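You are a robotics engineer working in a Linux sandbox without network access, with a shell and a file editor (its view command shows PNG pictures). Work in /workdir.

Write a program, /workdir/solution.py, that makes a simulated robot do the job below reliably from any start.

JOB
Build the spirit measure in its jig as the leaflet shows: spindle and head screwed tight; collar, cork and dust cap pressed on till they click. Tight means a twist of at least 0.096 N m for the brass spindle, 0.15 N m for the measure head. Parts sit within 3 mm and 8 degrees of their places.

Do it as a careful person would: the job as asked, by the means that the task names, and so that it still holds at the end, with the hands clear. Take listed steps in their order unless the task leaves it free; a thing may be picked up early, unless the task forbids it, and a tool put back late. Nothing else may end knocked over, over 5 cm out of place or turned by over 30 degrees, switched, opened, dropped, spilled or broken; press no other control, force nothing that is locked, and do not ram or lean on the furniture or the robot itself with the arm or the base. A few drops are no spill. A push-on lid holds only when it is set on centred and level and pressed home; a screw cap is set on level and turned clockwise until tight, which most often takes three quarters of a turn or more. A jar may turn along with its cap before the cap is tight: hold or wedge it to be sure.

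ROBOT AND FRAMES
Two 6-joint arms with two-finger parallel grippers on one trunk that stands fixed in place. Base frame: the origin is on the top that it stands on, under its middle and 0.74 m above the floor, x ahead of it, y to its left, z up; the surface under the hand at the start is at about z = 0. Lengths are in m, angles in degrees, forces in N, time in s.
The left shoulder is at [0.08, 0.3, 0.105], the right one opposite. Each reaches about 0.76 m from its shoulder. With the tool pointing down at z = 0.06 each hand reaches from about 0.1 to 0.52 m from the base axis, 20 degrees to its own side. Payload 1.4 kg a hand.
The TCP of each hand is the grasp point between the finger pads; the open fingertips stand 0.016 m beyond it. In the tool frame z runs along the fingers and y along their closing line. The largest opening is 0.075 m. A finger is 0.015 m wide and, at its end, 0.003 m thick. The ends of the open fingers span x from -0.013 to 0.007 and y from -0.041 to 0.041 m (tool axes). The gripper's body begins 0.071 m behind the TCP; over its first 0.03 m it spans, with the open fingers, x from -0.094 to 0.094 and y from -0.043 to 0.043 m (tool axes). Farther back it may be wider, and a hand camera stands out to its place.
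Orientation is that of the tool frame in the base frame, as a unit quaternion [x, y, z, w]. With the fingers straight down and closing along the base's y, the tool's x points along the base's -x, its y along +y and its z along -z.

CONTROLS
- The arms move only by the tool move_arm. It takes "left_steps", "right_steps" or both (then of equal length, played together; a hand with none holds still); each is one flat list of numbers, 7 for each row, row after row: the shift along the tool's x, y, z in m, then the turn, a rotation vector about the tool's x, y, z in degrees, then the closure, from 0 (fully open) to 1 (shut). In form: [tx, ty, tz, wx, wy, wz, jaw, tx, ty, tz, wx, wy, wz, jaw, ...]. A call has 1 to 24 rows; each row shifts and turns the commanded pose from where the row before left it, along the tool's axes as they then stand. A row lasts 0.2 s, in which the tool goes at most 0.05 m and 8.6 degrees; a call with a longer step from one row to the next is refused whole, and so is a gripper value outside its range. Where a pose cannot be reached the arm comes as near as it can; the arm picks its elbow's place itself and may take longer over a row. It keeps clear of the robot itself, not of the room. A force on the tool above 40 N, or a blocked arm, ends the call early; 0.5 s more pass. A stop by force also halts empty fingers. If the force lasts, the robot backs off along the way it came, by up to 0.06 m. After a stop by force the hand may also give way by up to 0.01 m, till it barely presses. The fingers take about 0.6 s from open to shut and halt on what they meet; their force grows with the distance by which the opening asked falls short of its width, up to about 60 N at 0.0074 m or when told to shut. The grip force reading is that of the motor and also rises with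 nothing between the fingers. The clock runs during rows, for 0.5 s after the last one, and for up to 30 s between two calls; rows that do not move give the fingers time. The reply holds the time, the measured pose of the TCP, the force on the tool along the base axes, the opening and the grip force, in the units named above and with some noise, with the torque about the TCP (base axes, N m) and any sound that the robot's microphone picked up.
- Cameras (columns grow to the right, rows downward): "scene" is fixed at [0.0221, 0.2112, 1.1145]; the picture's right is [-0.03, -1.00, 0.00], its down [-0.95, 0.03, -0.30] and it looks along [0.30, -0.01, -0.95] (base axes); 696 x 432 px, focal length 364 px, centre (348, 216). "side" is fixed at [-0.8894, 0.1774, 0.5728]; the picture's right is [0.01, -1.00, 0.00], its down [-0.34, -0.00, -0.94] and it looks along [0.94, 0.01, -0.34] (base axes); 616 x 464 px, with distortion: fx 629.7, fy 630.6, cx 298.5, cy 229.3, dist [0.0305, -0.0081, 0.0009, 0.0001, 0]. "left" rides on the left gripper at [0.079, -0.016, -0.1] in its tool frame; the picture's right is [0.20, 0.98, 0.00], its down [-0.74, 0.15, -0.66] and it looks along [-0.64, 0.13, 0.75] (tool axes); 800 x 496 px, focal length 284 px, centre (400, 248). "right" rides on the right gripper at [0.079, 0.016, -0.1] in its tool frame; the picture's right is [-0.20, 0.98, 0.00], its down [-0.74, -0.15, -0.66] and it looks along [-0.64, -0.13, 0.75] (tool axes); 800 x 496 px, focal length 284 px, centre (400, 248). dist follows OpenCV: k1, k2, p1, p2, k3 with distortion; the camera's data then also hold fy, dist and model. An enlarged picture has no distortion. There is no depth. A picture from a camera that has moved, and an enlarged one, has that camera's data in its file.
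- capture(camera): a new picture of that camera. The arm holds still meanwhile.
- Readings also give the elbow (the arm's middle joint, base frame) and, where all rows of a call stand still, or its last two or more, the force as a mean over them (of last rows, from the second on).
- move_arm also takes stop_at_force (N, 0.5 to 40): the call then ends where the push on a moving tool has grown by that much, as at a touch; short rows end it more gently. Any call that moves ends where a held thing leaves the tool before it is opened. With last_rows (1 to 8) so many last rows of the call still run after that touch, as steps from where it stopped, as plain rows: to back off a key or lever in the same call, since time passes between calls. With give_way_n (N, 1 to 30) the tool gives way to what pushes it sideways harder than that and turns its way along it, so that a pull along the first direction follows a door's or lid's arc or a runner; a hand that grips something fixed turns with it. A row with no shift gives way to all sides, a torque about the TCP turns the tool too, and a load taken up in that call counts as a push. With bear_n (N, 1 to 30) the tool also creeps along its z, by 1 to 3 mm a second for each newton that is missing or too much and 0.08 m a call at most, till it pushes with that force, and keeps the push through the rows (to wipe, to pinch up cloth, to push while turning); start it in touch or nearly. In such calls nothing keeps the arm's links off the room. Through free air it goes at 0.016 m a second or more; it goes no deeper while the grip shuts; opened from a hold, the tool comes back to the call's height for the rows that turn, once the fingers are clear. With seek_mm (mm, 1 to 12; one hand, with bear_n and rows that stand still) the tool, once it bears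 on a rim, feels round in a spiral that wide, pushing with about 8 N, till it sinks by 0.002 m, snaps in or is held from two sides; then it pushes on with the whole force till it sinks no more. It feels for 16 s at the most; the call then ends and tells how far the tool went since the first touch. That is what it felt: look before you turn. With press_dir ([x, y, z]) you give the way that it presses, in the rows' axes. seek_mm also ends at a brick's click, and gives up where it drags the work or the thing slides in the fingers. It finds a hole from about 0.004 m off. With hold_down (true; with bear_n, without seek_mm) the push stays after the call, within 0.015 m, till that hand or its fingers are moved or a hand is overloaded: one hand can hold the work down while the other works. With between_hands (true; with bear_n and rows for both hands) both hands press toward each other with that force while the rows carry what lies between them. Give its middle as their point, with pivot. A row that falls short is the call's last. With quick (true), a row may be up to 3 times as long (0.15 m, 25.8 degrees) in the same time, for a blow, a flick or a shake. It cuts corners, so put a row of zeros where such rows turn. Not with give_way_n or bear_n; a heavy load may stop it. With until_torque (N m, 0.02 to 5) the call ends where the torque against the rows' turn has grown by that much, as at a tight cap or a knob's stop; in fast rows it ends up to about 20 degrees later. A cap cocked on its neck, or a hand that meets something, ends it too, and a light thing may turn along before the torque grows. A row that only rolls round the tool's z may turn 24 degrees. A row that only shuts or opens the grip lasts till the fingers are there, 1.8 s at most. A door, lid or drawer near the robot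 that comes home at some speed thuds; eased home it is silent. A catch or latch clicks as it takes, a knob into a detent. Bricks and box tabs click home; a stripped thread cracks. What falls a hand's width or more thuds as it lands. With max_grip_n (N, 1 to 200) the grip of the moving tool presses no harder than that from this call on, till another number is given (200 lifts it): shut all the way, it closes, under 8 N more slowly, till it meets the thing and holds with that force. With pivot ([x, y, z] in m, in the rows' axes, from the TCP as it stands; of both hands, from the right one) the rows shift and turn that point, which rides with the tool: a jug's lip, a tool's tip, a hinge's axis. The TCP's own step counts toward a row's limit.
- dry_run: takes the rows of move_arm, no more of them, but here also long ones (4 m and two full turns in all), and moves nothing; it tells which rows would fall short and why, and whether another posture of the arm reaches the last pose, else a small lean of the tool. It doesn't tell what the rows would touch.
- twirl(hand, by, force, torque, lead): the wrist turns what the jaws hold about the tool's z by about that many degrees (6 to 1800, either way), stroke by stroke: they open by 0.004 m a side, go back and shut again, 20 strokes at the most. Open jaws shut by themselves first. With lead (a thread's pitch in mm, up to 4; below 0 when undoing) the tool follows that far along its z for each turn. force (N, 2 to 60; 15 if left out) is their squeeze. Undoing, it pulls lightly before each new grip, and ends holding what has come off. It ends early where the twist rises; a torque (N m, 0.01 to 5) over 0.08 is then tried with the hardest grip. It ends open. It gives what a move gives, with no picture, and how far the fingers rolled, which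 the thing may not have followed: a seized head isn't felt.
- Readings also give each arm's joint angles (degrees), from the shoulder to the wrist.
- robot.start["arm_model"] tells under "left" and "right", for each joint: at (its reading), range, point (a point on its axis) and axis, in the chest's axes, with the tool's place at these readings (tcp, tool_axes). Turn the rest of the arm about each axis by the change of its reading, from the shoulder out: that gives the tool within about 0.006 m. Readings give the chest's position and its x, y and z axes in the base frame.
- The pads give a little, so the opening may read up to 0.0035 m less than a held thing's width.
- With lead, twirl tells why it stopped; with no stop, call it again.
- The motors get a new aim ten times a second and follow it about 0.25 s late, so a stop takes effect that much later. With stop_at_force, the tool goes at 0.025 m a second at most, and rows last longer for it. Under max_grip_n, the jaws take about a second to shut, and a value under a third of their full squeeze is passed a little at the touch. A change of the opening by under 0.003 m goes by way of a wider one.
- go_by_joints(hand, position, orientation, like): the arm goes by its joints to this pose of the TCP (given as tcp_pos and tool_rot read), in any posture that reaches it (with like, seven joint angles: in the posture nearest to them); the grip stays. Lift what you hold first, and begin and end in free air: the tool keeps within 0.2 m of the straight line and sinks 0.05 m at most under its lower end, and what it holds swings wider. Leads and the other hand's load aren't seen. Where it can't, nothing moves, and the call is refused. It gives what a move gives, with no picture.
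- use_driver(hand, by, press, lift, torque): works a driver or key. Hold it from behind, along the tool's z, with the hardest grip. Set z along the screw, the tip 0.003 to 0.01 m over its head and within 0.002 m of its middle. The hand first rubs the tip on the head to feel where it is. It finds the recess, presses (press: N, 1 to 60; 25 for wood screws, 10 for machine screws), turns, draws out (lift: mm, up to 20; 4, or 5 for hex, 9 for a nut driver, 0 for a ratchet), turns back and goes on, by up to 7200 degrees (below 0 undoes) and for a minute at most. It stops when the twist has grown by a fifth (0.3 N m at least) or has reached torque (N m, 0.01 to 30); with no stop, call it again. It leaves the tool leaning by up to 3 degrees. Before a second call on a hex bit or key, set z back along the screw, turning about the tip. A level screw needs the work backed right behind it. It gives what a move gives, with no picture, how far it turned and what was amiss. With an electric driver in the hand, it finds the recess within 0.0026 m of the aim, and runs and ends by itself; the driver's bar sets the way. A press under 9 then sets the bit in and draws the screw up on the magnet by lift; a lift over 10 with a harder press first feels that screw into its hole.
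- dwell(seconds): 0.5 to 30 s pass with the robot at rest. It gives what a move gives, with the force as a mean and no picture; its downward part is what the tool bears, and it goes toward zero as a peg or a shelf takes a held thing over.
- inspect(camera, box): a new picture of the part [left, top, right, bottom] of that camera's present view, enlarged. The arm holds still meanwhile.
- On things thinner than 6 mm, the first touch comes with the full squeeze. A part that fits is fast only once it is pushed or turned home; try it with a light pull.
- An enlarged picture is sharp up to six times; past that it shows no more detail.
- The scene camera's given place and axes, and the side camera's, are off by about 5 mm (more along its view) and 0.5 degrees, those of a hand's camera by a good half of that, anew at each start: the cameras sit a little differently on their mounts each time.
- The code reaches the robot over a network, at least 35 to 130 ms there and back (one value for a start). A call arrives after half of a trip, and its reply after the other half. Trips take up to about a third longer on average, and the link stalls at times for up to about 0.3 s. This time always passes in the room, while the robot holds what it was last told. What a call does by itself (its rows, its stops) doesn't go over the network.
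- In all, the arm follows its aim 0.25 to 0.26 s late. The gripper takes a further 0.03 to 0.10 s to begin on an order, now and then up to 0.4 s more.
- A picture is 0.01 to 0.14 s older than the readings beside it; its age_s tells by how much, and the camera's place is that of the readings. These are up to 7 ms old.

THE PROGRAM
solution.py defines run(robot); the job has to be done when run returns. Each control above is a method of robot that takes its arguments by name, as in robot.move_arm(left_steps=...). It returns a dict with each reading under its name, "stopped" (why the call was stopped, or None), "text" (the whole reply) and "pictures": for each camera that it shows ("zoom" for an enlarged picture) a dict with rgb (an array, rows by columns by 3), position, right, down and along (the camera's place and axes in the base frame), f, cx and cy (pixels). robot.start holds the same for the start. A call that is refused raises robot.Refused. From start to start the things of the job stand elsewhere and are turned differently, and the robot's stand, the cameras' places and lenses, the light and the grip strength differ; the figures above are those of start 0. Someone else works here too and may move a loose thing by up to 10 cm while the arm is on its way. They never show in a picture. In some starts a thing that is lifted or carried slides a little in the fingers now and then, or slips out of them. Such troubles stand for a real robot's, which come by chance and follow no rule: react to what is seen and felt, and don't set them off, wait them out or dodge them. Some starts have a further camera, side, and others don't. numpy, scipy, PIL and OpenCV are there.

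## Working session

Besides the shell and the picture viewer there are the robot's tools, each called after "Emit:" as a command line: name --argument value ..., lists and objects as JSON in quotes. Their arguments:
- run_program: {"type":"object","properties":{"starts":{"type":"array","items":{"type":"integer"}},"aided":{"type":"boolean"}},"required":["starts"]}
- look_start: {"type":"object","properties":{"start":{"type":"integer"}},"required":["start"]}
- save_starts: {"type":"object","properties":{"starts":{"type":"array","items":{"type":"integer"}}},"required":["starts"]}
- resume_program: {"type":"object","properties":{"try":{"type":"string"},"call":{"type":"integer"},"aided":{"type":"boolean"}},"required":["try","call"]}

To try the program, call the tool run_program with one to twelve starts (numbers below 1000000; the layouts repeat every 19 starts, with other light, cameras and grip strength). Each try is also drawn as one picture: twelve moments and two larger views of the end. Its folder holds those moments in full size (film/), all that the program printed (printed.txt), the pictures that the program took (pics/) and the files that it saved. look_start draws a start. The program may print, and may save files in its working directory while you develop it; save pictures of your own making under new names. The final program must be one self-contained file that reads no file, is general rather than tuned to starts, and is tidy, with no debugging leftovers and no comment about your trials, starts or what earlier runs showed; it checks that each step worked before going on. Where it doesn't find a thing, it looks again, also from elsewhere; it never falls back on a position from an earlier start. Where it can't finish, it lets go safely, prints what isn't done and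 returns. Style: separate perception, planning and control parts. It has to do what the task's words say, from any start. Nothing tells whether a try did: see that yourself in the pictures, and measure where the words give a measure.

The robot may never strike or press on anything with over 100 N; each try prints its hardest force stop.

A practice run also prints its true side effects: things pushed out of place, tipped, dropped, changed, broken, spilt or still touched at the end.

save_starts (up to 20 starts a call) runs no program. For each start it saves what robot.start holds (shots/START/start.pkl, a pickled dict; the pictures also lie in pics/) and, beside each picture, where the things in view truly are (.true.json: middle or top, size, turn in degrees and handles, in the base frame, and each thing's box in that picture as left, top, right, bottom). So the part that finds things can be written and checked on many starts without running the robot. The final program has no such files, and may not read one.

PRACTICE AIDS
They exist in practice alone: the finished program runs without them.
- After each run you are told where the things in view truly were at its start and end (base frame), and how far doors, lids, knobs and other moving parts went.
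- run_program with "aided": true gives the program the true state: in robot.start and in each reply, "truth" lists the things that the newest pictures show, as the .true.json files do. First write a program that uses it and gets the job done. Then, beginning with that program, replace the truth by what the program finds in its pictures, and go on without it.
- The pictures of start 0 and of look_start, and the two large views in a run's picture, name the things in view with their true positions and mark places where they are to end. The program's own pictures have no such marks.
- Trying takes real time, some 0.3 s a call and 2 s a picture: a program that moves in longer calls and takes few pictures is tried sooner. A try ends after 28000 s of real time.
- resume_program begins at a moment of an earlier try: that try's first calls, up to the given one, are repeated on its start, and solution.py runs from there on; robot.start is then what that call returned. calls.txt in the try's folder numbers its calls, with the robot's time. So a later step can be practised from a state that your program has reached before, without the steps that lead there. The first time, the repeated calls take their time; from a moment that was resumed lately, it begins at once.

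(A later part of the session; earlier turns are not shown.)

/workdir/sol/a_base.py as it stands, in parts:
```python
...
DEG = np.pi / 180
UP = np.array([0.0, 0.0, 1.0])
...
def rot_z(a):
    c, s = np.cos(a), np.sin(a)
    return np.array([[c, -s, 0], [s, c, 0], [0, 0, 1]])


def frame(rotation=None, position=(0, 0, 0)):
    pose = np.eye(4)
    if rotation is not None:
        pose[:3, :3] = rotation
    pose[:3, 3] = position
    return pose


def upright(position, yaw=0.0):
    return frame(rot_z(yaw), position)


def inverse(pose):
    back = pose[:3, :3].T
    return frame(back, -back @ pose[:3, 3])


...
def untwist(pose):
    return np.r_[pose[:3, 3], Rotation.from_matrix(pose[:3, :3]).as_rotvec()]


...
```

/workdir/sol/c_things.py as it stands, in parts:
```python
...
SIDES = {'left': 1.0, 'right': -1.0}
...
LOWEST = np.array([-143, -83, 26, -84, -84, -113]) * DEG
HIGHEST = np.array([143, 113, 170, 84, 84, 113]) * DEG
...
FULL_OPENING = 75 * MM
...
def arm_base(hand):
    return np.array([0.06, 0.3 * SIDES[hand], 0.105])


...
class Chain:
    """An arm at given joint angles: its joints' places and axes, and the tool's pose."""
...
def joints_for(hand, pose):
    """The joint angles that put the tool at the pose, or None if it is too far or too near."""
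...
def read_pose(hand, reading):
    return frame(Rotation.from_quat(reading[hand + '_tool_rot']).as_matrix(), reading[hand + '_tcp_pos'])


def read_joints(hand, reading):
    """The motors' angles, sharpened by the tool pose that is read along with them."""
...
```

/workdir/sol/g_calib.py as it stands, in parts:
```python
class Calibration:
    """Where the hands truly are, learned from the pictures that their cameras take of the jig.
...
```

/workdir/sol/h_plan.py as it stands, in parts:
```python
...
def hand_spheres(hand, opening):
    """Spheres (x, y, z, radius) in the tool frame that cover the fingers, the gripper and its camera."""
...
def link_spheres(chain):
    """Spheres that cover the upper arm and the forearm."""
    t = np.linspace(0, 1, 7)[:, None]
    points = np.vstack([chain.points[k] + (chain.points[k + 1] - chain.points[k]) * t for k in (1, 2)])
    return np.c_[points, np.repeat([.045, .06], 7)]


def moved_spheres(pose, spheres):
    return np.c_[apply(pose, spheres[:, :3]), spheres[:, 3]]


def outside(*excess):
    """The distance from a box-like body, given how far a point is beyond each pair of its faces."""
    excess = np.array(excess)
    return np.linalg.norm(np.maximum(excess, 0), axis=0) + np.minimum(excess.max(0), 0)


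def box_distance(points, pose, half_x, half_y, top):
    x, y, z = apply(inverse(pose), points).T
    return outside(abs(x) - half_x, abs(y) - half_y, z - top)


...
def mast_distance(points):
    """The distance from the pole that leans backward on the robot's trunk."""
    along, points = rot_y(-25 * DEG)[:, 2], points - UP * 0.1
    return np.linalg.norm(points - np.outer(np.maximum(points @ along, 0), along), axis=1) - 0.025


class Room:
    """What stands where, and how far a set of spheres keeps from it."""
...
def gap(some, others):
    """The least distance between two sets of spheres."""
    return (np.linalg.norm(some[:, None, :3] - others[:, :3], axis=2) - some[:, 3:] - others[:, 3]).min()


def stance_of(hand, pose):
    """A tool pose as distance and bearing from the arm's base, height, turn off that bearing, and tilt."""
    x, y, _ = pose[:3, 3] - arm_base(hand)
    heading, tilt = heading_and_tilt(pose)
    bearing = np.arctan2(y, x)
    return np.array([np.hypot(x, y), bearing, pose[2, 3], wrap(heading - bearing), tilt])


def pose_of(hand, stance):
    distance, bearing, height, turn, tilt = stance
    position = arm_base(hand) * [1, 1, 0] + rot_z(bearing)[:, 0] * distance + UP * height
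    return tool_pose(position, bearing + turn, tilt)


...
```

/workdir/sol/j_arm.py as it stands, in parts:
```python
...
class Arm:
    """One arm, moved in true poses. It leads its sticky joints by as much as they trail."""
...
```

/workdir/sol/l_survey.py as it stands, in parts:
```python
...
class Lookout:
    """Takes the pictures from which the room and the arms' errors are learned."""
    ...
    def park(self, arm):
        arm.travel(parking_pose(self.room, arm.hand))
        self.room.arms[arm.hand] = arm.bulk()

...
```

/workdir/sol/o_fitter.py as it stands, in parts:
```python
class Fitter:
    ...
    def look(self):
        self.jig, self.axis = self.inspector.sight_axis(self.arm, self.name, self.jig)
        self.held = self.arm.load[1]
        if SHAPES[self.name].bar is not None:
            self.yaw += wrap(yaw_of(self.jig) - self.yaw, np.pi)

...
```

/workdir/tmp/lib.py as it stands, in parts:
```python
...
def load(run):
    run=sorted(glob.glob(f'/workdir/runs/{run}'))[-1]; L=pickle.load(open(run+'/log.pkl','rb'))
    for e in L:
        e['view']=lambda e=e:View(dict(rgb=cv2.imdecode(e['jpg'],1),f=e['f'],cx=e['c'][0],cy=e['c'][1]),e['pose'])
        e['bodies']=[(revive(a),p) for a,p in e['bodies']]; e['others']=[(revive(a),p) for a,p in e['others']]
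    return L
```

```bash
cd /workdir && cat sol/d_edges.py sol/e_find.py sol/f_jig.py
```

```text
# ======================================================================================
# Perception
# ======================================================================================

def camera_pose(picture):
    u, _, v = np.linalg.svd(np.stack([picture['right'], picture['down'], picture['along']], 1))
    return frame(u @ v, picture['position'])


class View:
    """A picture together with the best known pose of its camera."""

    def __init__(self, picture, pose=None):
        self.rgb = np.asarray(picture['rgb'], np.float32)
        self.focal = picture['f']
        self.centre = np.array([picture['cx'], picture['cy']], float)
        self.size = np.array(self.rgb.shape[1::-1])
        self.pose = camera_pose(picture) if pose is None else pose
        self._tensors, self._gate = {}, 1.0

    def showing(self, image):
        """The same view with another picture in it."""
        return View(dict(rgb=image, f=self.focal, cx=self.centre[0], cy=self.centre[1]), self.pose)

    def gated(self, mask):
        """The same view with only those edges that lie in the mask."""
        view = self.showing(self.rgb)
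        view._gate = mask.astype(np.float32)[..., None]
        return view

    @property
    def eye(self):
        return self.pose[:3, 3]

    def depths(self, points):
        return (points - self.eye) @ self.pose[:3, 2]

    def pixels(self, points):
        local = (points - self.eye) @ self.pose[:3, :3]
        return local[..., :2] / np.maximum(local[..., 2:], 1e-6) * self.focal + self.centre

    def rays(self, pixels):
        flat = (pixels - self.centre) / self.focal
        return np.concatenate([flat, np.ones_like(flat[..., :1])], -1) @ self.pose[:3, :3].T

    def on_level(self, pixels, height):
        """Where the rays through the pixels meet the level plane at that height."""
        rays = self.rays(pixels)
        return self.eye + rays * (height - self.eye[2]) / np.minimum(rays[..., 2:], -1e-3)

    def shows(self, pixels, margin=2):
        return ((pixels > margin) & (pixels < self.size - margin)).all(-1)

    def edge_strength(self, pixels, normals, blur):
        """The colour step across lines with the given normals; pixels is (line, sample, 2)."""
        blur = round(max(blur, 0.8), 1)
        if blur not in self._tensors:
            soft = cv2.GaussianBlur(self.rgb, (0, 0), blur)
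            gx, gy = (cv2.Sobel(soft, cv2.CV_32F, *d) * blur * 0.3 for d in ((1, 0), (0, 1)))
            self._tensors[blur] = np.dstack([(gx * gx - gy * gy).sum(2), (2 * gx * gy).sum(2)]) * self._gate
        tensor = sample(self._tensors[blur], pixels)
        nx, ny = normals[:, :1], normals[:, 1:]
        return np.sqrt(np.maximum(tensor[..., 0] * (nx * nx - ny * ny) + tensor[..., 1] * 2 * nx * ny, 0))


def sample(image, pixels):
    """The image's values at an array of (row, column, 2) pixel positions; zero outside it."""
    at = np.clip(pixels - 0.5, -9, 9999).astype(np.float32)
    return cv2.remap(image, at[..., 0], at[..., 1], cv2.INTER_LINEAR)


def unhidden(points, eye, bodies):
    """Which points can be seen from the eye past the bodies, given as (shape, pose) pairs."""
    steps = np.cumsum(np.linspace(0.3 * MM, 1.6 * MM, 120))
    marched = points[:, None] + unit(eye - points)[:, None] * steps[:, None]
    seen = np.ones(len(points), bool)
    for shape, pose in bodies:
        seen[seen] = ~shape.contains(apply(inverse(pose), marched[seen])).any(1)
    return seen


class Outline:
    """The visible contours of a body in a view, and how they move with the body's pose."""

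    def __init__(self, view, shape, pose, others):
        points, tangents, outward = shape.outline(apply(inverse(pose), view.eye))
        world = apply(pose, points)
        keep = view.shows(view.pixels(world)) & (view.depths(world) > 0.02)
        keep[keep] = unhidden(world[keep], view.eye, [(shape, pose), *others])
        self.view, self.share = view, keep.mean()
        self.points, self.tangents, self.outward = points[keep], tangents[keep], outward[keep]

    def at(self, pose):
        """Pixels, outward normals and the pixels' change along these with a twist of the body."""
        view = self.view
        world = apply(pose, self.points)
        pixels = view.pixels(world)
        along = unit(view.pixels(apply(pose, self.points + 0.1 * MM * self.tangents)) - pixels)
        normals = along[:, ::-1] * [-1, 1]
        outward = view.pixels(apply(pose, self.points + 0.1 * MM * self.outward)) - pixels
        normals *= np.where((outward * normals).sum(1) < 0, -1, 1)[:, None]
        slope = np.c_[normals * view.focal, -(normals * (pixels - view.centre)).sum(1)]
        slope = slope / view.depths(world)[:, None] @ view.pose[:3, :3].T @ pose[:3, :3]
        return pixels, normals, np.hstack([slope, np.cross(self.points, slope)])


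class Fit:
    """A body's pose, its covariance as a twist, and the share of the outline that lies on edges."""

    def __init__(self, pose, covariance, support, points):
        self.pose, self.covariance, self.support, self.points = pose, covariance, support, points

    @property
    def position(self):
        return self.pose[:3, 3]


def clarity(strength):
    """Edge strength brought to 0..1, so that strong edges do not outvote faint ones."""
    return strength ** 2 / (strength ** 2 + 14.0 ** 2)


def best_shift(view, pixels, normals, reach, step):
    """The shift in the picture, within reach, that lays the outline on the most edges."""
    line = np.arange(-int(reach / step), int(reach / step) + 1) * step
    shifts = np.stack(np.meshgrid(line, line), -1).reshape(-1, 2)
    strength = view.edge_strength(pixels[:, None] + shifts, normals, 0.7 * step)
    score = np.sqrt(clarity(strength) * np.minimum(strength / 60, 1)).mean(0)
    return shifts[np.argmax(score * (1 - 0.15 * (shifts ** 2).sum(1) / reach ** 2))]


def nearest_edges(view, pixels, normals, reach):
    """For each outline point the offset along its normal to the likeliest edge, and its weight."""
    offsets = np.arange(-np.ceil(reach) - 1, np.ceil(reach) + 1.1, 0.5)
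    strength = view.edge_strength(pixels[:, None] + normals[:, None] * offsets[:, None], normals,
                                  1.0 if reach < 6 else 1.5)
    before, at, after = strength[:, :-4], strength[:, 2:-2], strength[:, 4:]
    peak = (at >= strength[:, 1:-3]) & (at > strength[:, 3:-1]) & (at > 4)
    k = np.argmax(peak * np.sqrt(at) * np.exp(-(offsets[2:-2] / reach) ** 2), 1)
    i = np.arange(len(k))
    before, at, after = before[i, k], at[i, k], after[i, k]
    finer = np.clip(0.5 * (before - after) / np.minimum(before - 2 * at + after, -1e-6), -0.5, 0.5)
    return offsets[2:-2][k] + finer, peak[i, k] * clarity(at)


def fit_outline(view, shape, guess, spread, others=(), search=0.0, reach=1.6 * MM, start=None):
    """Moves a body from its guessed pose till its outline lies on the picture's edges.

    spread holds the guess's six standard deviations along and about the body's axes, or their
    covariance. search is how far across the line of sight the whole body is sought from the pose
    where the fit starts, and reach how far each point then looks for its edge.
    """
    spread = spread if np.ndim(spread) == 2 else np.diag(np.square(spread))
    prior = np.linalg.inv(block_diag(spread, shape.roughness ** 2))
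    pose, swelling = guess if start is None else start, 0.0
    scale = view.focal / max(view.depths(pose[:3, 3]), 0.02)
    information, support, outline = prior, 0.0, None
    reaches = ([search] if search else []) + list(np.geomspace(reach, 0.3 * MM, 5 + int(reach / MM / 2)))
    for stage, reach in enumerate(reaches):
        if stage < 2 or reach > 0.8 * MM:
            outline = Outline(view, shape, pose, others)
        if len(outline.points) < 12:
            return Fit(guess, spread, 0.0, 0)
        pixels, normals, slopes = outline.at(pose)
        pixels, slopes = pixels + normals * swelling * scale, np.c_[slopes, np.full(len(pixels), scale)]
        if search and stage == 0:
            shift = best_shift(view, pixels, normals, reach * scale, max(1.0, reach * scale / 22, 0.4 * MM * scale))
            offsets, weights, reach = normals @ shift, np.ones(len(pixels)), 6 * MM * scale
        else:
            reach = max(reach * scale, 2.0)
            offsets, weights = nearest_edges(view, pixels, normals, reach)
        off_guess, step = np.r_[untwist(inverse(guess) @ pose), swelling], np.zeros(7)
        noise = max(0.3, reach / 5, shape.roughness * scale) ** 2 * max(1.0, len(pixels) / 25)
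        if search and stage == 0:
            noise = 1.0
        for tolerance in (reach, reach / 2, reach / 3):
            robust = weights / (1 + ((offsets - slopes @ step) / tolerance) ** 2) ** 2 / noise
            information = slopes.T @ (slopes * robust[:, None]) + prior
            step = np.linalg.solve(information, slopes.T @ (robust * offsets) - prior @ off_guess)
        pose, swelling = pose @ twist(step[:6]), swelling + step[6]
        near = max(1.0, max(0.25 * MM, 1.3 * shape.roughness) * scale)
        support = np.mean(weights * (abs(offsets - slopes @ step) < near))
    return Fit(pose, np.linalg.inv(information)[:6, :6], support, len(outline.points))

# Colours as log(red / green), log(blue / green) and log brightness, all less the table's: for each
# material one or more rows of three means and three standard deviations.
TABLE_COLOUR = np.array([0.075, -0.15, 5.05])
COLOURS = {
    'table': [(0, 0, 0, .02, .025, .2), (0, 0, -.5, .03, .04, .3)],
    'paper': [(-.02, .09, .2, .02, .025, .18)],
    'blue': [(-.45, .56, -.9, .2, .14, .45)],
    'wood': [(.3, -.25, -.55, .08, .1, .3)],
    'black': [(-.05, .15, -1.7, .06, .07, .45)],
    'steel': [(-.03, .12, -.3, .035, .06, .45)],
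    'chrome': [(-.04, .14, -.3, .035, .06, .5)],
    'glass': [(-.12, .1, -.3, .04, .05, .25)],
    'brass': [(.22, -.9, -.6, .1, .35, .45)],
    'yellow': [(.16, -1.1, -.3, .07, .4, .35)],
    'copper': [(.6, -.55, -.6, .2, .3, .45)],
    'cork': [(.25, -.2, -.5, .12, .15, .35)],
    'red': [(1.1, .1, -.8, .3, .15, .3)],
    'green': [(-.8, -.35, -.9, .25, .15, .3)],
}


class Colours:
    """For each pixel of a view, how much it looks like each material rather than like the table."""

    def __init__(self, view, blind=None):
        self.view = view
        self.seen = np.ones(view.rgb.shape[:2], np.float32) if blind is None else 1 - blind.astype(np.float32)
        light = np.log(cv2.GaussianBlur(view.rgb, (0, 0), 0.7) + 6)
        features = np.dstack([light[..., 0] - light[..., 1], light[..., 2] - light[..., 1], light.mean(2)])
        self.features = features - self._table_colour(features).astype(np.float32)
        self._table = self._density('table')
        self._maps = {'table': self._table / (self._table + 6)}

    def _table_colour(self, features):
        samples = features[::4, ::4][self.seen[::4, ::4] > 0]
        colour = TABLE_COLOUR
        for width in (.06, .05, .04, .03, .02, .02):
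            weights = np.exp(-0.5 * (((samples - colour) / [width, width, .3]) ** 2).sum(1))
            colour = (weights @ samples + colour) / (weights.sum() + 1)
        return colour

    def _density(self, material):
        total = 0
        for row in np.array(COLOURS[material], np.float32):
            distance = (((self.features - row[:3]) / row[3:]) ** 2).sum(2)
            total = total + (1 + distance / 12) ** -7.5 / (15.7 * row[3:].prod() * len(COLOURS[material]))
        return total

    def likeness(self, material):
        if material not in self._maps:
            density = self._density(material)
            self._maps[material] = density / (density + 0.5 * self._table + 0.1 + 0.003 * density.max())
        return self._maps[material]


def level_grid(half_x, half_y, height, step):
    x, y = np.meshgrid(np.linspace(-half_x, half_x, int(2 * half_x / step) + 1),
                       np.linspace(-half_y, half_y, int(2 * half_y / step) + 1))
    return np.stack([x.ravel(), y.ravel(), np.full(x.size, height)], 1)


def level_border(half_x, half_y, height, step):
    grid = level_grid(half_x, half_y, height, step)
    return grid[(abs(grid[:, 0]) > half_x - 1e-6) | (abs(grid[:, 1]) > half_y - 1e-6)]


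def leaflet_face(across, up):
    """Points of the leaflet's leaning board; across in metres, up as a share of its height."""
    across, up = (a.ravel() for a in np.meshgrid(across, up))
    return np.stack([across, -0.09 + 0.16 * up, 0.26 * up], 1)


# A pattern lists (points, material, weight, level): a point adds weight * (likeness - level).
JIG_PATTERN = [(level_grid(.061, .036, .004, .017), 'blue', 1.0, .5),
               (level_border(.072, .047, .004, .014), 'blue', -0.7, .0),
               (level_border(.08, .055, 0, .02), 'table', 0.7, .6)]
LEAFLET_PATTERN = [(leaflet_face(np.linspace(-.2, .2, 11), np.linspace(.33, .95, 6)), 'paper', 1.0, .3),
                   (leaflet_face(np.linspace(-.2, .06, 8), [.04, .18]), 'paper', 1.0, .3),
                   (leaflet_face([.09, .103, .167, .18], [.06, .13, .2]), 'blue', 2.0, .2),
                   (leaflet_face([-.225, .225], np.linspace(.05, .95, 8)), 'paper', -0.5, .0),
                   (level_grid(.2, 0, 0, .04) + [0, -.107, 0], 'table', 1.5, .6)]
REST_PATTERN = [(level_grid(.072, 0, .01, .006) + [0, side * .011, 0], 'wood', 1.0, .2) for side in (-1, 1)] + \
               [(level_grid(0, .027, .004, .006) + [side * .068, 0, 0], 'wood', 1.0, .2) for side in (-1, 1)]


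def pattern_scores(sights, pattern, places):
    """How well the pattern matches at each (x, y, yaw), as a share of a perfect match in one view."""
    cos, sin = np.cos(places[:, 2:]), np.sin(places[:, 2:])
    scores, perfect = np.zeros(len(places)), 0.0
    for points, material, weight, level in pattern:
        x, y, z = points.T
        perfect += len(points) * max(weight, 0) * (1 - level)
        for colours in sights:
            gain = (colours.likeness(material) - level) * colours.seen * weight
            for k in range(0, len(places), 8000):
                part = slice(k, k + 8000)
                world = np.stack(np.broadcast_arrays(places[part, :1] + cos[part] * x - sin[part] * y,
                                                     places[part, 1:2] + sin[part] * x + cos[part] * y, z), -1)
                scores[part] += sample(gain, colours.view.pixels(world)).sum(1)
    return scores / perfect


def find_pattern(sights, pattern, spots, yaws, step):
    """The best level pose of a pattern near any of the spots, and its score."""
    if not len(spots):
        return None, 0.0
    places = np.c_[np.repeat(spots[:, :2], len(yaws), 0), np.tile(yaws, len(spots))]
    best = places[np.argmax(pattern_scores(sights, pattern, places))]
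    around = np.stack(np.meshgrid(*[np.arange(-2, 3)] * 3), -1).reshape(-1, 3) * [step, step, yaws[1] - yaws[0]]
    for size in (0.5, 0.25, 0.25, 0.12, 0.06):
        places = best + around * size
        scores = pattern_scores(sights, pattern, places)
        best = places[np.argmax(scores)]
    return upright([best[0], best[1], 0], best[2]), scores.max()


def work_area(step, around=None, reach=None):
    """A grid over the part of the table where things may stand, or over a disc of it."""
    if around is None:
        return level_grid(0.46, 0.78, 0, step) + [0.4, 0, 0]
    grid = level_grid(reach, reach, 0, step)
    return grid[np.linalg.norm(grid, axis=1) <= reach] + [around[0], around[1], 0]


def spots_showing(sights, materials, spots, height, radius):
    """Those spots that have one of the materials within the radius in some view."""
    keep = np.zeros(len(spots), bool)
    for colours in sights:
        view = colours.view
        like = np.max([colours.likeness(m) for m in materials], 0) * colours.seen
        distance = cv2.distanceTransform((like < 0.6).astype(np.uint8), cv2.DIST_L2, 3)
        points = spots + UP * height
        pixels = view.pixels(points)
        inside = view.shows(pixels) & (view.depths(points) > 0.03)
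        column, row = pixels[inside].astype(int).T
        keep[inside] |= distance[row, column] <= radius * view.focal / view.depths(points[inside])
    return spots[keep]


def find_jig(sights, around=None, reach=None):
    spots = spots_showing(sights, ['blue'], work_area(8 * MM, around, reach), 10 * MM, 8 * MM)
    pose, score = find_pattern(sights, JIG_PATTERN, spots, np.arange(0, 180, 10) * DEG, 8 * MM)
    return pose if score > 0.45 else None


def find_leaflet(sights, jig):
    """The leaflet, which stands off one of the jig's long sides and faces it."""
    found = []
    for away in (jig[:3, 1], -jig[:3, 1]):
        spots = work_area(15 * MM, jig[:3, 3] + 0.3 * away, 0.18)
        yaws = np.arctan2(-away[0], away[1]) + np.arange(-25, 26, 5) * DEG
        found.append(find_pattern(sights, LEAFLET_PATTERN, spots, yaws, 15 * MM))
    pose, score = max(found, key=lambda option: option[1])
    return pose if score > 0.3 else None


def find_rest(sights, around=None, reach=None):
    spots = spots_showing(sights, ['wood'], work_area(6 * MM, around, reach), 10 * MM, 14 * MM)
    pose, score = find_pattern(sights, REST_PATTERN, spots, np.arange(0, 180, 6) * DEG, 6 * MM)
    return pose if score > 0.25 else None


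def fit_jig(view, guess, others, doubt):
    """The jig's pose in a hand camera's view, from a guess that may be off by doubt."""
    red, _, blue = np.moveaxis(cv2.GaussianBlur(view.rgb, (0, 0), 1.0), 2, 0)
    blueness = np.clip(((blue - red) / (blue + red + 8) + 0.05) / 0.3, 0, 1)
    plate = np.vstack([level_border(*Jig.HALF, z, 0.04) for z in (0, Jig.THICKNESS)])
    coarse, scale = 4, view.focal / view.depths(guess[:3, 3])
    pad = int(doubt * scale / coarse) + 1
    small = cv2.resize(blueness, None, fx=1 / coarse, fy=1 / coarse, interpolation=cv2.INTER_AREA)
    stencil = np.zeros_like(small)
    cv2.fillConvexPoly(stencil, cv2.convexHull((view.pixels(apply(guess, plate)) / coarse).astype(np.int32)), 1)
    match = cv2.matchTemplate(np.pad(small - 0.4, pad), stencil, cv2.TM_CCORR)
    shift = (np.array(cv2.minMaxLoc(match)[3]) - pad) * coarse / scale
    spread = np.repeat([doubt / 2, doubt / 0.6], 3)
    fit = fit_outline(view.showing(np.dstack([blueness * 120] * 3)), Jig(near_edges=True), guess, spread, others,
                      reach=doubt / 4, start=shifted(guess, view.pose[:3, :2] @ shift))
    beside_blue = view.gated(cv2.dilate(blueness, np.ones((5, 5))) > 0.6)
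    return fit_outline(beside_blue, Jig(), guess, spread, others, reach=2.0 * MM, start=fit.pose)



def spread_in(axes, body, deviations):
    """The covariance, as a twist of the body, of deviations along and about other axes."""
    turn = np.kron(np.eye(2), body[:3, :3].T @ axes[:3, :3])
    return turn @ np.diag(np.square(deviations)) @ turn.T


def best_fit(view, shape, guess, spread, others, search):
    """The better of a fit that starts at the guess and one that seeks the body around it."""
    near = fit_outline(view, shape, guess, spread, others)
    if near.support > 0.7:
        return near
    sought = fit_outline(view, shape, guess, spread, others, search=search)
    return sought if sought.support > near.support + 0.05 else near


def fit_part(view, name, guess, spread, others, search):
    """A part's best fit. The rims of wide parts also fit, less well, at wrong distances, so several are tried."""
    shape = SHAPES[name]
    best = first = best_fit(view, shape, guess, spread, others, search)
    if shape.extent > 15 * MM and 0.15 < first.support < 0.7:
        sight = unit(first.position - view.eye)
        along = np.r_[sight @ guess[:3, :3], 0, 0, 0] * 2.5 * MM
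        for farther in np.array([-3, 3, -6, 6]) * MM:
            other = fit_outline(view, shape, guess, spread + np.outer(along, along), others,
                                start=shifted(first.pose, sight * farther))
            if other.support > max(best.support, first.support + 0.08):
                best = other
    return best


def standing_spread(name, doubt):
    """How far off a part that stands on the table or on the rest may be."""
    turn = 0.1 * DEG if SHAPES[name].bar is None else 6 * DEG
    return np.diag(np.square([doubt, doubt, 2.5 * MM, 0.6 * DEG, 0.6 * DEG, turn]))


def held_spread(name, tool, guess, doubt):
    """How far off a part may be between the fingers, which centre it and leave it free in their plane."""
    spread = spread_in(tool, guess, [doubt, 0.3 * MM, doubt, 0.5 * DEG, doubt / 0.04, 0.7 * DEG])
    if SHAPES[name].bar is not None:
        spread[5, 5] += (3 * DEG) ** 2
    return spread


def fit_held(view, name, tool, held, others, doubt):
    """The pose of a part between the fingers, where it was or farther down if it has slid."""
    guess = tool @ held
    spread = held_spread(name, tool, guess, doubt)
    best = first = fit_part(view, name, guess, spread, others, 4 * doubt)
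    sunk = guess[2, 3] - first.position[2] > 1.2 * MM
    if first.support < 0.65 or sunk:
        spread = spread + spread_in(np.eye(4), guess, [0, 0, 6 * MM, 0, 0, 0])
        to_beat = first.support + (-0.02 if sunk else 0.1)
        for slide in np.array([3, 6, 10, 15]) * MM:
            other = fit_outline(view, SHAPES[name], guess, spread, others, 3 * MM, start=shifted(guess, -UP * slide))
            if other.support > to_beat:
                best, to_beat = other, other.support
    return best


def centred(held, name):
    """A held part's pose once the fingers have drawn its axis into their middle plane."""
    axis = unit(held[:3, 2] * [1, 0, 1])
    turn = twist(np.r_[np.zeros(3), np.cross(held[:3, 2], axis)])
    return frame(turn[:3, :3] @ held[:3, :3], held[:3, 3] * [1, 0, 1])
```

```bash
cd /workdir && cat mk.sh && cat tmp/sub.py; ls runs | tail -5; grep -h -B1 -A3 "meet the robot" runs/014_start15/notes.txt | head -30 | cut -c1-260
```

```text
#!/bin/sh
# usage: mk.sh extra files...   builds a development solution.py
cd /workdir; cat sol/[a-y]_*.py tmp/dev.py "$@" > solution.py; python -c "import ast;ast.parse(open('solution.py').read())"
def sub(path,*pairs):
    if isinstance(pairs[0],str): pairs=[pairs]
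    elif isinstance(pairs[0],list): pairs=pairs[0]
    s=open(path).read()
    for a,b in pairs:
        if a not in s: print('!!! NOT FOUND in',path,repr(a[:90]))
        s=s.replace(a,b)
    open(path,'w').write(s)
def between(path,start,end,new):
    s=open(path).read(); a=s.index(start); b=s.index(end,a) if end else len(s)
    open(path,'w').write(s[:a]+new+s[b:])
014_start13
014_start15
014_start3
014_start7
014_start9
  197 reach [  3.52   0.37 -60.38]
  199   call 143 move_arm None ["left hand out of reach, approached as far as the arm can: row 4 (row 4: the arm would meet the robot's body; s"]
  200 SHORT [ 0.48  1.69  5.82 -7.63 -0.23  0.24]
[45]   200 locate chrome housing 0.68 [-0.4  -0.34  0.18] z 3.09
  200 reach [  1.43  -0.13 -28.53]
  202   call 146 move_arm None ["left hand out of reach, approached as far as the arm can: row 1 (row 1: the arm would meet the robot's body; s"]
  202 SHORT [ 0.25  1.7   5.61 -7.5  -0.28  0.14]
[46]   202 locate chrome housing 0.67 [-0.22  0.18 -0.09] z 3.01
  202 reach [  1.29  -0.28 -27.77]
  204   call 149 move_arm None ["left hand out of reach, approached as far as the arm can: row 1 (row 1: the arm would meet the robot's body; s"]
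  205 SHORT [ 0.19  1.69  5.26 -7.01 -0.3   0.21]
[47]   205 locate chrome housing 0.67 [-0.1   0.   -0.05] z 2.95
  205 reach [  1.15  -0.02 -25.98]
  206   call 152 move_arm None ["left hand out of reach, approached as far as the arm can: row 1 (row 1: the arm would meet the robot's body; s"]
  207 SHORT [ 0.13  1.72  5.02 -6.99 -0.28  0.07]
[48]   207 locate chrome housing 0.69 [0.07 0.12 0.  ] z 2.95
  207 reach [  1.58  -1.05 -24.93]
  208   call 155 move_arm None ["left hand out of reach, approached as far as the arm can: row 1 (row 1: the arm would meet the robot's body; s"]
  209 SHORT [ 0.15  1.68  5.04 -6.97 -0.28  0.09]
[49]   209 locate chrome housing 0.69 [-0.07  0.01  0.01] z 2.97
  215 shut chrome housing 0.10 21.40
--
  230 reach [  5.6   -0.87 -60.46]
  232   call 177 move_arm None ["left hand out of reach, approached as far as the arm can: row 4 (row 4: the arm would meet the robot's body; s"]
  233 SHORT [ 0.67  1.64  5.54 -7.57  0.12  0.21]
[54]   233 locate chrome housing 0.69 [-0.24  0.32 -0.04] z 3.05
  233 reach [  1.31  -0.66 -27.42]
  235   call 180 move_arm None ["left hand out of reach, approached as far as the arm can: row 1 (row 1: the arm would meet the robot's body; s"]
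  236 SHORT [ 0.56  1.58  5.47 -7.52  0.12  0.16]
[55]   236 locate chrome housing 0.69 [0.18 0.15 0.03] z 3.08
```

```bash
cd /workdir && cat > tmp/run_dry.py <<'EOF'
def run(robot):
    import pickle, time
    out = []
    rng = np.random.default_rng(0)
    def rows_to(pose, goals):
        rows = []
        for g in goals:
            m = untwist(inverse(pose) @ g); rows += [*m[:3], *np.degrees(m[3:]), 0.0]; pose = g
        return [float(v) for v in rows]
    hand = 'left'
    start = read_pose(hand, robot.start)
    k = 0
    for q in ([-105,-28,147,52,-16,-60], [-105,-28,142,59,-16,-60], [-82,42,66,52,-8,-30], [-60,42,66,52,-8,-30], [0,42,66,52,-8,-30]):
        q = np.radians(q); q0 = read_joints(hand, robot.start)
        up = q.copy(); up[1] -= 25 * DEG
        goals = [Chain(hand, q0 + (up - q0) * t).tool for t in np.linspace(0, 1, 9)[1:]] + [Chain(hand, up + (q - up) * t).tool for t in np.linspace(0, 1, 9)[1:]]
        t0 = time.time()
        r = robot.dry_run(left_steps=rows_to(start, goals))
        print(q / DEG, goals[-1][:3, 3], time.time() - t0, list(r.keys())); print(r['text'])
EOF
./mk.sh tmp/run_dry.py
```

```text
(no output)
```

Emit:
run_program --starts '[0]' --aided true

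```text
start 0: the program ran to its end; ended at 1 s after 5 calls; force stops 0; side effects: none; picture: runs/015_start0/film.png
truly, at the start (base frame, m): push bar middle [0.258, 0.138, 0.025], turned 127.0 degrees; return spring middle [0.662, 0.418, 0.009], turned -123.0 degrees; chrome housing middle [0.685, 0.509, 0.011], turned -85.0 degrees; red seal middle [0.6, 0.23, 0.015], turned -158.0 degrees; sight tube middle [0.458, 0.133, 0.017], turned -101.0 degrees; green seal middle [0.668, 0.258, 0.015], turned -158.0 degrees; brass spindle middle [0.488, 0.256, 0.027], turned -70.0 degrees; measure head middle [0.355, 0.004, 0.031], turned 41.0 degrees; copper collar middle [0.077, 0.127, 0.006], turned -121.0 degrees; tapered cork middle [0.519, 0.07, 0.014], turned 14.0 degrees; dust cap middle [0.202, -0.006, 0.007], turned -87.0 degrees; seal rest middle [0.634, 0.244, 0.006], turned -158.0 degrees; leaflet middle [0.684, 0.025, 0.133], turned -138.0 degrees
truly, at the end (base frame, m): push bar middle [0.258, 0.138, 0.025], turned 127.0 degrees; return spring middle [0.662, 0.418, 0.009], turned -123.0 degrees; chrome housing middle [0.685, 0.509, 0.011], turned -85.0 degrees; red seal middle [0.6, 0.23, 0.015], turned -158.0 degrees; sight tube middle [0.458, 0.133, 0.017], turned -101.0 degrees; green seal middle [0.668, 0.258, 0.015], turned -158.0 degrees; brass spindle middle [0.488, 0.256, 0.027], turned -70.0 degrees; measure head middle [0.355, 0.004, 0.031], turned 41.0 degrees; copper collar middle [0.077, 0.127, 0.006], turned -121.0 degrees; tapered cork middle [0.519, 0.07, 0.014], turned 14.0 degrees; dust cap middle [0.202, -0.006, 0.007], turned -87.0 degrees; seal rest middle [0.634, 0.244, 0.006], turned -158.0 degrees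; leaflet middle [0.684, 0.025, 0.133], turned -138.0 degrees
[-105.  -28.  147.   52.  -16.  -60.] [0.03 0.15 0.03] 0.3461954593658447 ['stopped', 'text', 'left hand would fall short', 'truth', 'pictures']
left hand would fall short: row 15, 16 (row 15: the arm would meet the robot's body; short by 0.009 m and 3.0 degrees; no clear posture reaches the last pose from here; it does with the tool turned by [21.0, 22.0, 0.0] degrees about the base axes)
[-105.  -28.  142.   59.  -16.  -60.] [0.03 0.15 0.05] 0.2932446002960205 ['stopped', 'text', 'left hand would fall short', 'truth', 'pictures']
left hand would fall short: row 16 (row 16: the arm would meet the robot's body; short by 0.006 m and 2.0 degrees; no clear posture reaches the last pose from here)
[-82.  42.  66.  52.  -8. -30.] [ 0.13 -0.19  0.04] 0.3711392879486084 ['stopped', 'text', 'left hand would fall short', 'truth', 'pictures']
left hand would fall short: row 13, 14, 15, 16 (row 13: the arm would meet the other arm; short by 0.007 m and 1.0 degrees; no clear posture reaches the last pose from here)
[-60.  42.  66.  52.  -8. -30.] [ 0.31 -0.13  0.04] 0.22583985328674316 ['stopped', 'text', 'every row is in reach', 'truth', 'pictures']
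every row is in reach
[  0.  42.  66.  52.  -8. -30.] [0.56 0.3  0.04] 0.20318031311035156 ['stopped', 'text', 'every row is in reach', 'truth', 'pictures']
every row is in reach
```

```bash
cd /workdir && cat > tmp/run_dry.py <<'EOF'
def run(robot):
    import pickle, time
    out = []
    rng = np.random.default_rng(0)
    room = Room(Calibration()); arms = {h: Arm(robot, h, room) for h in SIDES}; look = Lookout(robot, room, arms)
    for a in arms.values(): look.park(a)
    def rows_to(pose, goals):
        rows = []
        for g in goals:
            m = untwist(inverse(pose) @ g); rows += [*m[:3], *np.degrees(m[3:]), 0.0]; pose = g
        return [float(v) for v in rows]
    def ok(hand, st):
        q = joints_for(hand, pose_of(hand, st))
        return q is not None and np.all(q > LOWEST) and np.all(q < HIGHEST)
    n = 0
    while n < 900:
        hand = ['left', 'right'][n % 2]; s = SIDES[hand]; arm = arms[hand]
        kind = n // 2 % 3
        centre = [np.array([0, 0, 0.]), arm_base('right' if hand == 'left' else 'left') * [1, 1, 0], arm_base(hand) * [1, 1, 0]][kind]
        a = rng.uniform(-120, 120) * DEG
        d = rot_z(a)[:, 0]
        z = rng.choice([0.018, 0.025, 0.04, 0.08, 0.12]); tilt = rng.choice([0, 10, 10, 20, 20, 30, 45]) * DEG
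        far, near = centre + d * 0.26 + UP * z, centre + d * 0.03 + UP * z
        turn = rng.uniform(-90, 90) * DEG
        sts = []
        for t in np.linspace(0, 1, 20):
            st = stance_of(hand, frame(None, far + (near - far) * t)); st[3] = turn; st[4] = tilt
            if not ok(hand, st): break
            sts.append(st)
        if len(sts) < 8: continue
        st0 = stance_of(hand, arm._commanded_pose)
        mid = [st0 + (sts[0] - st0) * t for t in (.25, .5, .75)]
        for m in mid: m[0] = max(m[0], 0.25)
        goals = [pose_of(hand, st) for st in mid + sts]
        try: r = robot.dry_run(**{hand + '_steps': rows_to(arm._commanded_pose, goals)})
        except robot.Refused as e: continue
        out.append((hand, kind, goals, r['text'], {h: b.joints for h, b in arms.items()})); n += 1
    pickle.dump(out, open('dry.pkl', 'wb'))
EOF
./mk.sh tmp/run_dry.py
```

```text
(no output)
```

Emit:
run_program --starts '[0]' --aided true

```text
start 0: the program crashed; ended at 7 s after 4 calls; force stops 0; side effects: none; picture: runs/016_start0/film.png
truly, at the start (base frame, m): push bar middle [0.258, 0.138, 0.025], turned 127.0 degrees; return spring middle [0.662, 0.418, 0.009], turned -123.0 degrees; chrome housing middle [0.685, 0.509, 0.011], turned -85.0 degrees; red seal middle [0.6, 0.23, 0.015], turned -158.0 degrees; sight tube middle [0.458, 0.133, 0.017], turned -101.0 degrees; green seal middle [0.668, 0.258, 0.015], turned -158.0 degrees; brass spindle middle [0.488, 0.256, 0.027], turned -70.0 degrees; measure head middle [0.355, 0.004, 0.031], turned 41.0 degrees; copper collar middle [0.077, 0.127, 0.006], turned -121.0 degrees; tapered cork middle [0.519, 0.07, 0.014], turned 14.0 degrees; dust cap middle [0.202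, -0.006, 0.007], turned -87.0 degrees; seal rest middle [0.634, 0.244, 0.006], turned -158.0 degrees; leaflet middle [0.684, 0.025, 0.133], turned -138.0 degrees
truly, at the end (base frame, m): push bar middle [0.258, 0.138, 0.025], turned 127.0 degrees; return spring middle [0.662, 0.418, 0.009], turned -123.0 degrees; chrome housing middle [0.685, 0.509, 0.011], turned -85.0 degrees; red seal middle [0.6, 0.23, 0.015], turned -158.0 degrees; sight tube middle [0.458, 0.133, 0.017], turned -101.0 degrees; green seal middle [0.668, 0.258, 0.015], turned -158.0 degrees; brass spindle middle [0.488, 0.256, 0.027], turned -70.0 degrees; measure head middle [0.355, 0.004, 0.031], turned 41.0 degrees; copper collar middle [0.077, 0.127, 0.006], turned -121.0 degrees; tapered cork middle [0.519, 0.07, 0.014], turned 14.0 degrees; dust cap middle [0.202, -0.006, 0.007], turned -87.0 degrees
Traceback (most recent call last):
  File "solution.py", line 2267, in run
    for a in arms.values(): look.park(a)
                            ~~~~~~~~~^^^
  File "solution.py", line 1792, in park
    arm.travel(parking_pose(self.room, arm.hand))
    ~~~~~~~~~~^^^^^^^^^^^^^^^^^^^^^^^^^^^^^^^^^^^
  File "solution.py", line 1601, in travel
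    self.follow(Route(self.room, self.hand, self.pose, goal, self.spheres()).poses())
    ~~~~~~~~~~~^^^^^^^^^^^^^^^^^^^^^^^^^^^^^^^^^^^^^^^^^^^^^^^^^^^^^^^^^^^^^^^^^^^^^^
  File "solution.py", line 1590, in follow
    self.play([*commands, commands[-1], path[-1] + self.friction.lead(path[-1], 0)])
    ~~~~~~~~~^^^^^^^^^^^^^^^^^^^^^^^^^^^^^^^^^^^^^^^^^^^^^^^^^^^^^^^^^^^^^^^^^^^^^^^
  File "solution.py", line 1532, in play
    raise Stopped(f'the {self.hand} hand was stopped')
<run_path>.Stopped: the right hand was stopped
```

```bash
cd /workdir && cat runs/016_start0/calls.txt | cut -c1-300
```

```text
1 4.3 s move_arm
2 5.1 s go_by_joints
3 6.6 s move_arm
4 7.4 s go_by_joints
```

View /workdir/runs/016_start0/film.png

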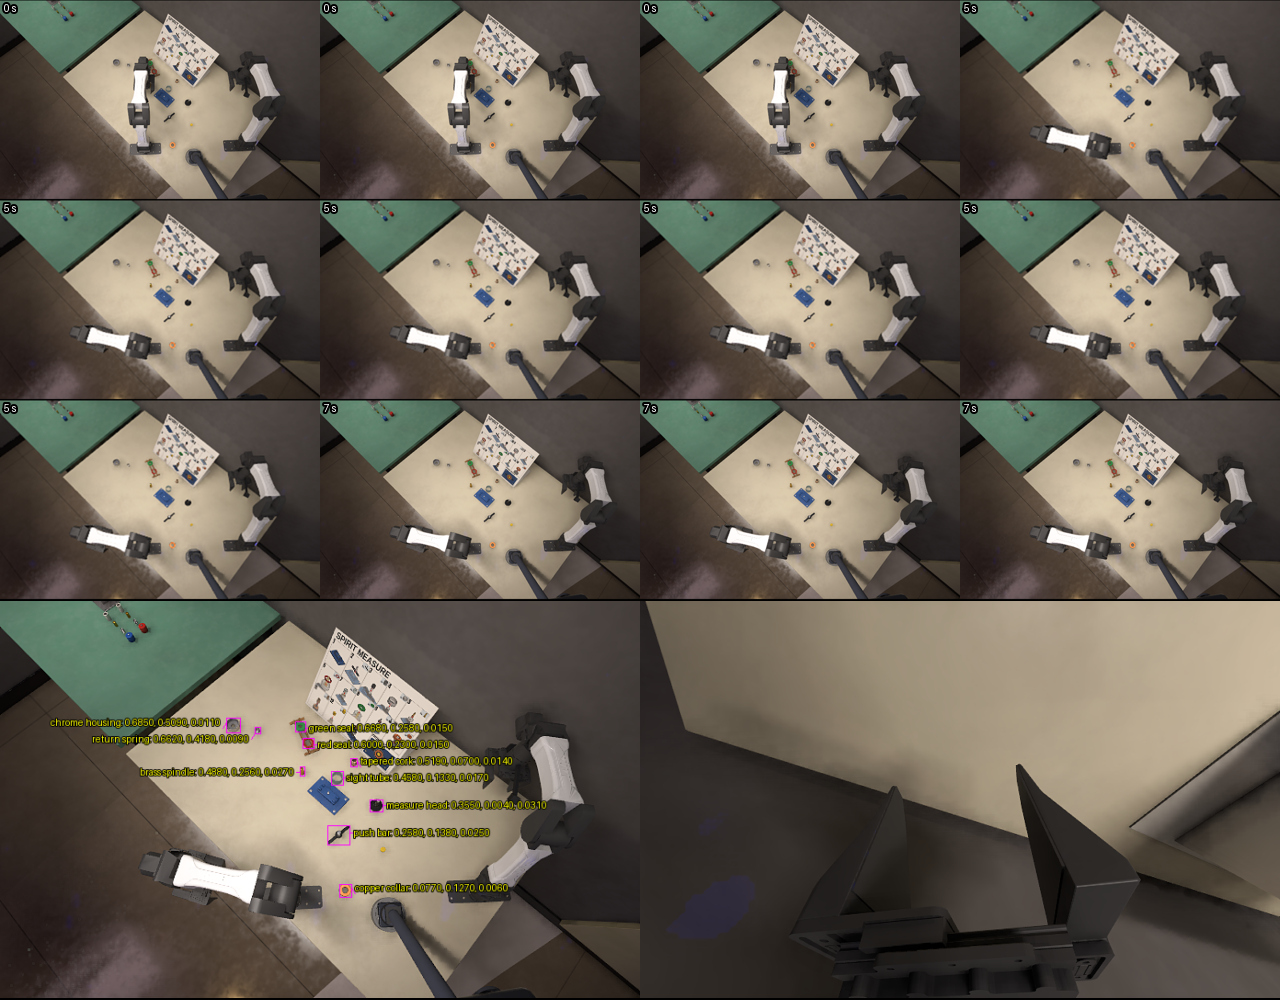

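```bash
cd /workdir && sed -i 's/^    for a in arms.values(): look.park(a)/    look.find_fixtures([look.scene_sight()])\n&/' tmp/run_dry.py && ./mk.sh tmp/run_dry.py
```

```text
(no output)
```

Emit:
run_program --starts '[1]' --aided true

```text
start 1: the program ran to its end; ended at 91 s after 906 calls; force stops 0; side effects: none; picture: runs/017_start1/film.png
truly, at the start (base frame, m): push bar middle [0.231, -0.237, 0.025], turned -164.0 degrees; return spring middle [0.312, -0.096, 0.009], turned -126.0 degrees; chrome housing middle [0.018, -0.11, 0.011], turned 126.0 degrees; red seal middle [0.174, -0.118, 0.015], turned -49.0 degrees; sight tube middle [0.435, -0.152, 0.017], turned -29.0 degrees; green seal middle [0.126, -0.062, 0.015], turned -49.0 degrees; brass spindle middle [0.259, -0.32, 0.027], turned -30.0 degrees; measure head middle [0.525, -0.161, 0.031], turned -56.0 degrees; copper collar middle [0.511, -0.337, 0.006], turned -67.0 degrees; tapered cork middle [0.26, -0.148, 0.014], turned 105.0 degrees; dust cap middle [0.295, -0.288, 0.007], turned 56.0 degrees; leaflet middle [0.6, -0.015, 0.133], turned -43.0 degrees; seal rest middle [0.15, -0.09, 0.006], turned -49.0 degrees
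truly, at the end (base frame, m): push bar middle [0.231, -0.237, 0.025], turned -164.0 degrees; return spring middle [0.312, -0.096, 0.009], turned -126.0 degrees; chrome housing middle [0.018, -0.11, 0.011], turned 126.0 degrees; red seal middle [0.174, -0.118, 0.015], turned -49.0 degrees; sight tube middle [0.435, -0.152, 0.017], turned -29.0 degrees; green seal middle [0.126, -0.062, 0.015], turned -49.0 degrees; brass spindle middle [0.259, -0.32, 0.027], turned -30.0 degrees; measure head middle [0.525, -0.161, 0.031], turned -56.0 degrees; copper collar middle [0.511, -0.337, 0.006], turned -67.0 degrees; tapered cork middle [0.26, -0.148, 0.014], turned 105.0 degrees; dust cap middle [0.295, -0.288, 0.007], turned 56.0 degrees; seal rest middle [0.15, -0.09, 0.006], turned -49.0 degrees
```

```bash
cd /workdir && cat tmp/lib.py | head -40 && cat > tmp/dry_an.py <<'EOF'
import sys; sys.path.insert(0,'tmp')
from lib import *
import collections
D=pickle.load(open('runs/017_start1/dry.pkl','rb'))
cnt=collections.Counter(); B=[]; FREE=[]
for hand,kind,goals,text,js in D:
    m=re.search(r'short: row ([\d, ]+) \(row (\d+): ([^;]*);',text)
    if not m:
        cnt[kind,text[:30]]+=1; FREE+= [(hand,g) for g in goals[3:]]; continue
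    first=int(m.group(2)); cnt[kind,m.group(3),first<=4]+=1
    if first>4:
        B.append((hand,kind,m.group(3),goals[first-2],goals[first-1],js)); FREE+=[(hand,g) for g in goals[3:first-1]]
for k,v in sorted(cnt.items(),key=str): print(k,v)
pickle.dump((B,FREE),open('tmp/dryB.pkl','wb'))
def feats(hand,pose,js):
    sp=hand_spheres(hand,FULL_OPENING); t=moved_spheres(pose,sp); ch=Chain(hand,joints_for(hand,pose)); L=link_spheres(ch)
    allp=np.vstack([t,L[8:]]); p=allp[:,:3]; r=allp[:,3]
    other='left' if hand=='right' else 'right'
    f=dict(trunk=(outside(np.hypot(p[:,0],p[:,1])-0.05,p[:,2]-0.11)-r).min(), mast=(mast_distance(p)-r).min(),
      ownplate=(box_distance(p,upright(arm_base(hand)*[1,1,0]),.04,.105,.01)-r).min(), othplate=(box_distance(p,upright(arm_base(other)*[1,1,0]),.04,.105,.01)-r).min(),
      ownbase=gap(t,np.vstack([L[:5],np.r_[arm_base(hand)*[1,1,.4],.05]])), othbase=gap(allp,np.array([np.r_[arm_base(other)*[1,1,.4],.05]])), otharm=gap(allp,link_spheres(Chain(other,js[other]))))
    return f
for kind in range(3):
  for why in sorted({b[2] for b in B}):
    F=[feats(b[0],b[4],b[5]) for b in B if b[1]==kind and b[2]==why]
    if not F: continue
    print(kind,why,len(F))
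    for k in F[0]: print('    ',k,np.percentile([f[k] for f in F],[0,10,50,90,100])*1000)
    print('     min',np.percentile([min(f.values()) for f in F],[0,10,50,90,100])*1000)
EOF
python tmp/dry_an.py
```

```text
import glob,pickle,json,sys,time
for _f in sorted(glob.glob('/workdir/sol/[a-y]_*.py')): exec(compile(open(_f).read(),_f,'exec'))
np.set_printoptions(precision=2,suppress=True,linewidth=200)
def sheet(ims,cols,path='/workdir/tmp/a.png'):
    H=max(i.shape[0] for i in ims); W=max(i.shape[1] for i in ims); g=np.zeros((-(-len(ims)//cols)*H,cols*W,3),np.uint8)
    for k,i in enumerate(ims): g[k//cols*H:k//cols*H+i.shape[0],k%cols*W:k%cols*W+i.shape[1]]=i
    cv2.imwrite(path,g[...,::-1])
def draw(view,bodies,others=(),text='',flip=False,k=1):
    im=view.rgb.clip(0,255).astype(np.uint8).copy()
    if k!=1: im=cv2.resize(im,None,fx=k,fy=k,interpolation=cv2.INTER_CUBIC if k>1 else cv2.INTER_AREA)
    for j,(s,p) in enumerate(bodies):
        o=Outline(view,s,p,[b for b in list(bodies)+list(others) if b[0] is not s])
        for q in view.pixels(apply(p,o.points))*k-.5: cv2.circle(im,tuple(int(v*16) for v in q),12,[(0,255,255),(255,0,255),(255,255,0)][j%3],-1,cv2.LINE_AA,4)
    if flip: im=im[::-1,::-1].copy()
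    cv2.putText(im,text,(3,14),0,.5,(255,255,0)); return im
def revive(d):
    if isinstance(d,str): return SHAPES[d]
    if d[0]=='Group': return Group([(revive(a),p) for a,p in d[1]])
    return globals()[d[0]](*d[1:])
def load(run):
    run=sorted(glob.glob(f'/workdir/runs/{run}'))[-1]; L=pickle.load(open(run+'/log.pkl','rb'))
    for e in L:
        e['view']=lambda e=e:View(dict(rgb=cv2.imdecode(e['jpg'],1),f=e['f'],cx=e['c'][0],cy=e['c'][1]),e['pose'])
        e['bodies']=[(revive(a),p) for a,p in e['bodies']]; e['others']=[(revive(a),p) for a,p in e['others']]
    return L
(0, "the arm would meet the robot's body", False) 219
(0, "the arm would meet the robot's body", True) 72
(0, 'every row is in reach') 4
(0, 'the arm would meet the other arm', True) 5
(1, "the arm would meet the robot's body", False) 82
(1, "the arm would meet the robot's body", True) 140
(1, 'every row is in reach') 42
(1, 'the arm would meet the other arm', False) 36
(2, "the arm would meet the robot's body", False) 221
(2, "the arm would meet the robot's body", True) 42
(2, 'every row is in reach') 37
0 the arm would meet the robot's body 219
     trunk [-35.3  -25.03 -16.27   6.26  79.09]
     mast [-30.15 -14.06  -4.08  10.17  92.75]
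     ownplate [ 21.32  91.72 148.2  191.4  253.95]
     othplate [  8.99  99.1  170.5  216.26 245.28]
     ownbase [ 44.55  84.7  134.4  164.05 218.19]
     othbase [ 28.68 132.48 202.35 247.57 270.84]
     otharm [  9.18 131.09 188.93 234.72 278.9 ]
     min [-35.3  -25.03 -17.04  -6.86  27.42]
1 the arm would meet the other arm 36
     trunk [ 45.74  56.49  82.92 114.8  125.76]
     mast [ 49.11  54.64  68.03  86.95 108.33]
     ownplate [226.07 243.32 258.1  270.47 273.96]
     othplate [ 15.39  24.84  54.51  94.72 106.5 ]
     ownbase [141.56 178.24 211.84 231.49 238.17]
     othbase [  3.3   11.74  31.94  66.5  107.77]
     otharm [-25.23 -16.69  -3.51  15.31  21.7 ]
     min [-25.23 -16.69  -3.51  15.31  21.7 ]
1 the arm would meet the robot's body 82
     trunk [-33.85  26.9   74.9  100.1  123.44]
     mast [-20.04  38.83  73.7   93.01 107.37]
     ownplate [155.19 233.73 248.54 256.15 260.44]
     othplate [ -7.28   3.2   16.05  53.04 145.68]
     ownbase [146.02 170.37 202.83 222.48 241.03]
     othbase [ -1.08  19.1   32.73  59.38 173.88]
     otharm [ -8.36   8.41  29.61  64.87 138.36]
     min [-33.85  -8.26  11.52  22.74  37.94]
2 the arm would meet the robot's body 221
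     trunk [ -3.97  96.38 197.35 249.8  298.51]
     mast [ 21.78 107.14 177.95 222.14 268.82]
     ownplate [ -1.    11.32  40.74  77.85 111.38]
     othplate [244.71 313.37 429.5  493.23 541.29]
     ownbase [-27.96 -13.22  -3.44  18.84  47.12]
     othbase [288.75 360.82 462.54 521.09 572.31]
     otharm [303.69 353.38 410.35 458.5  480.27]
     min [-27.96 -13.22  -3.44  11.83  33.29]
```

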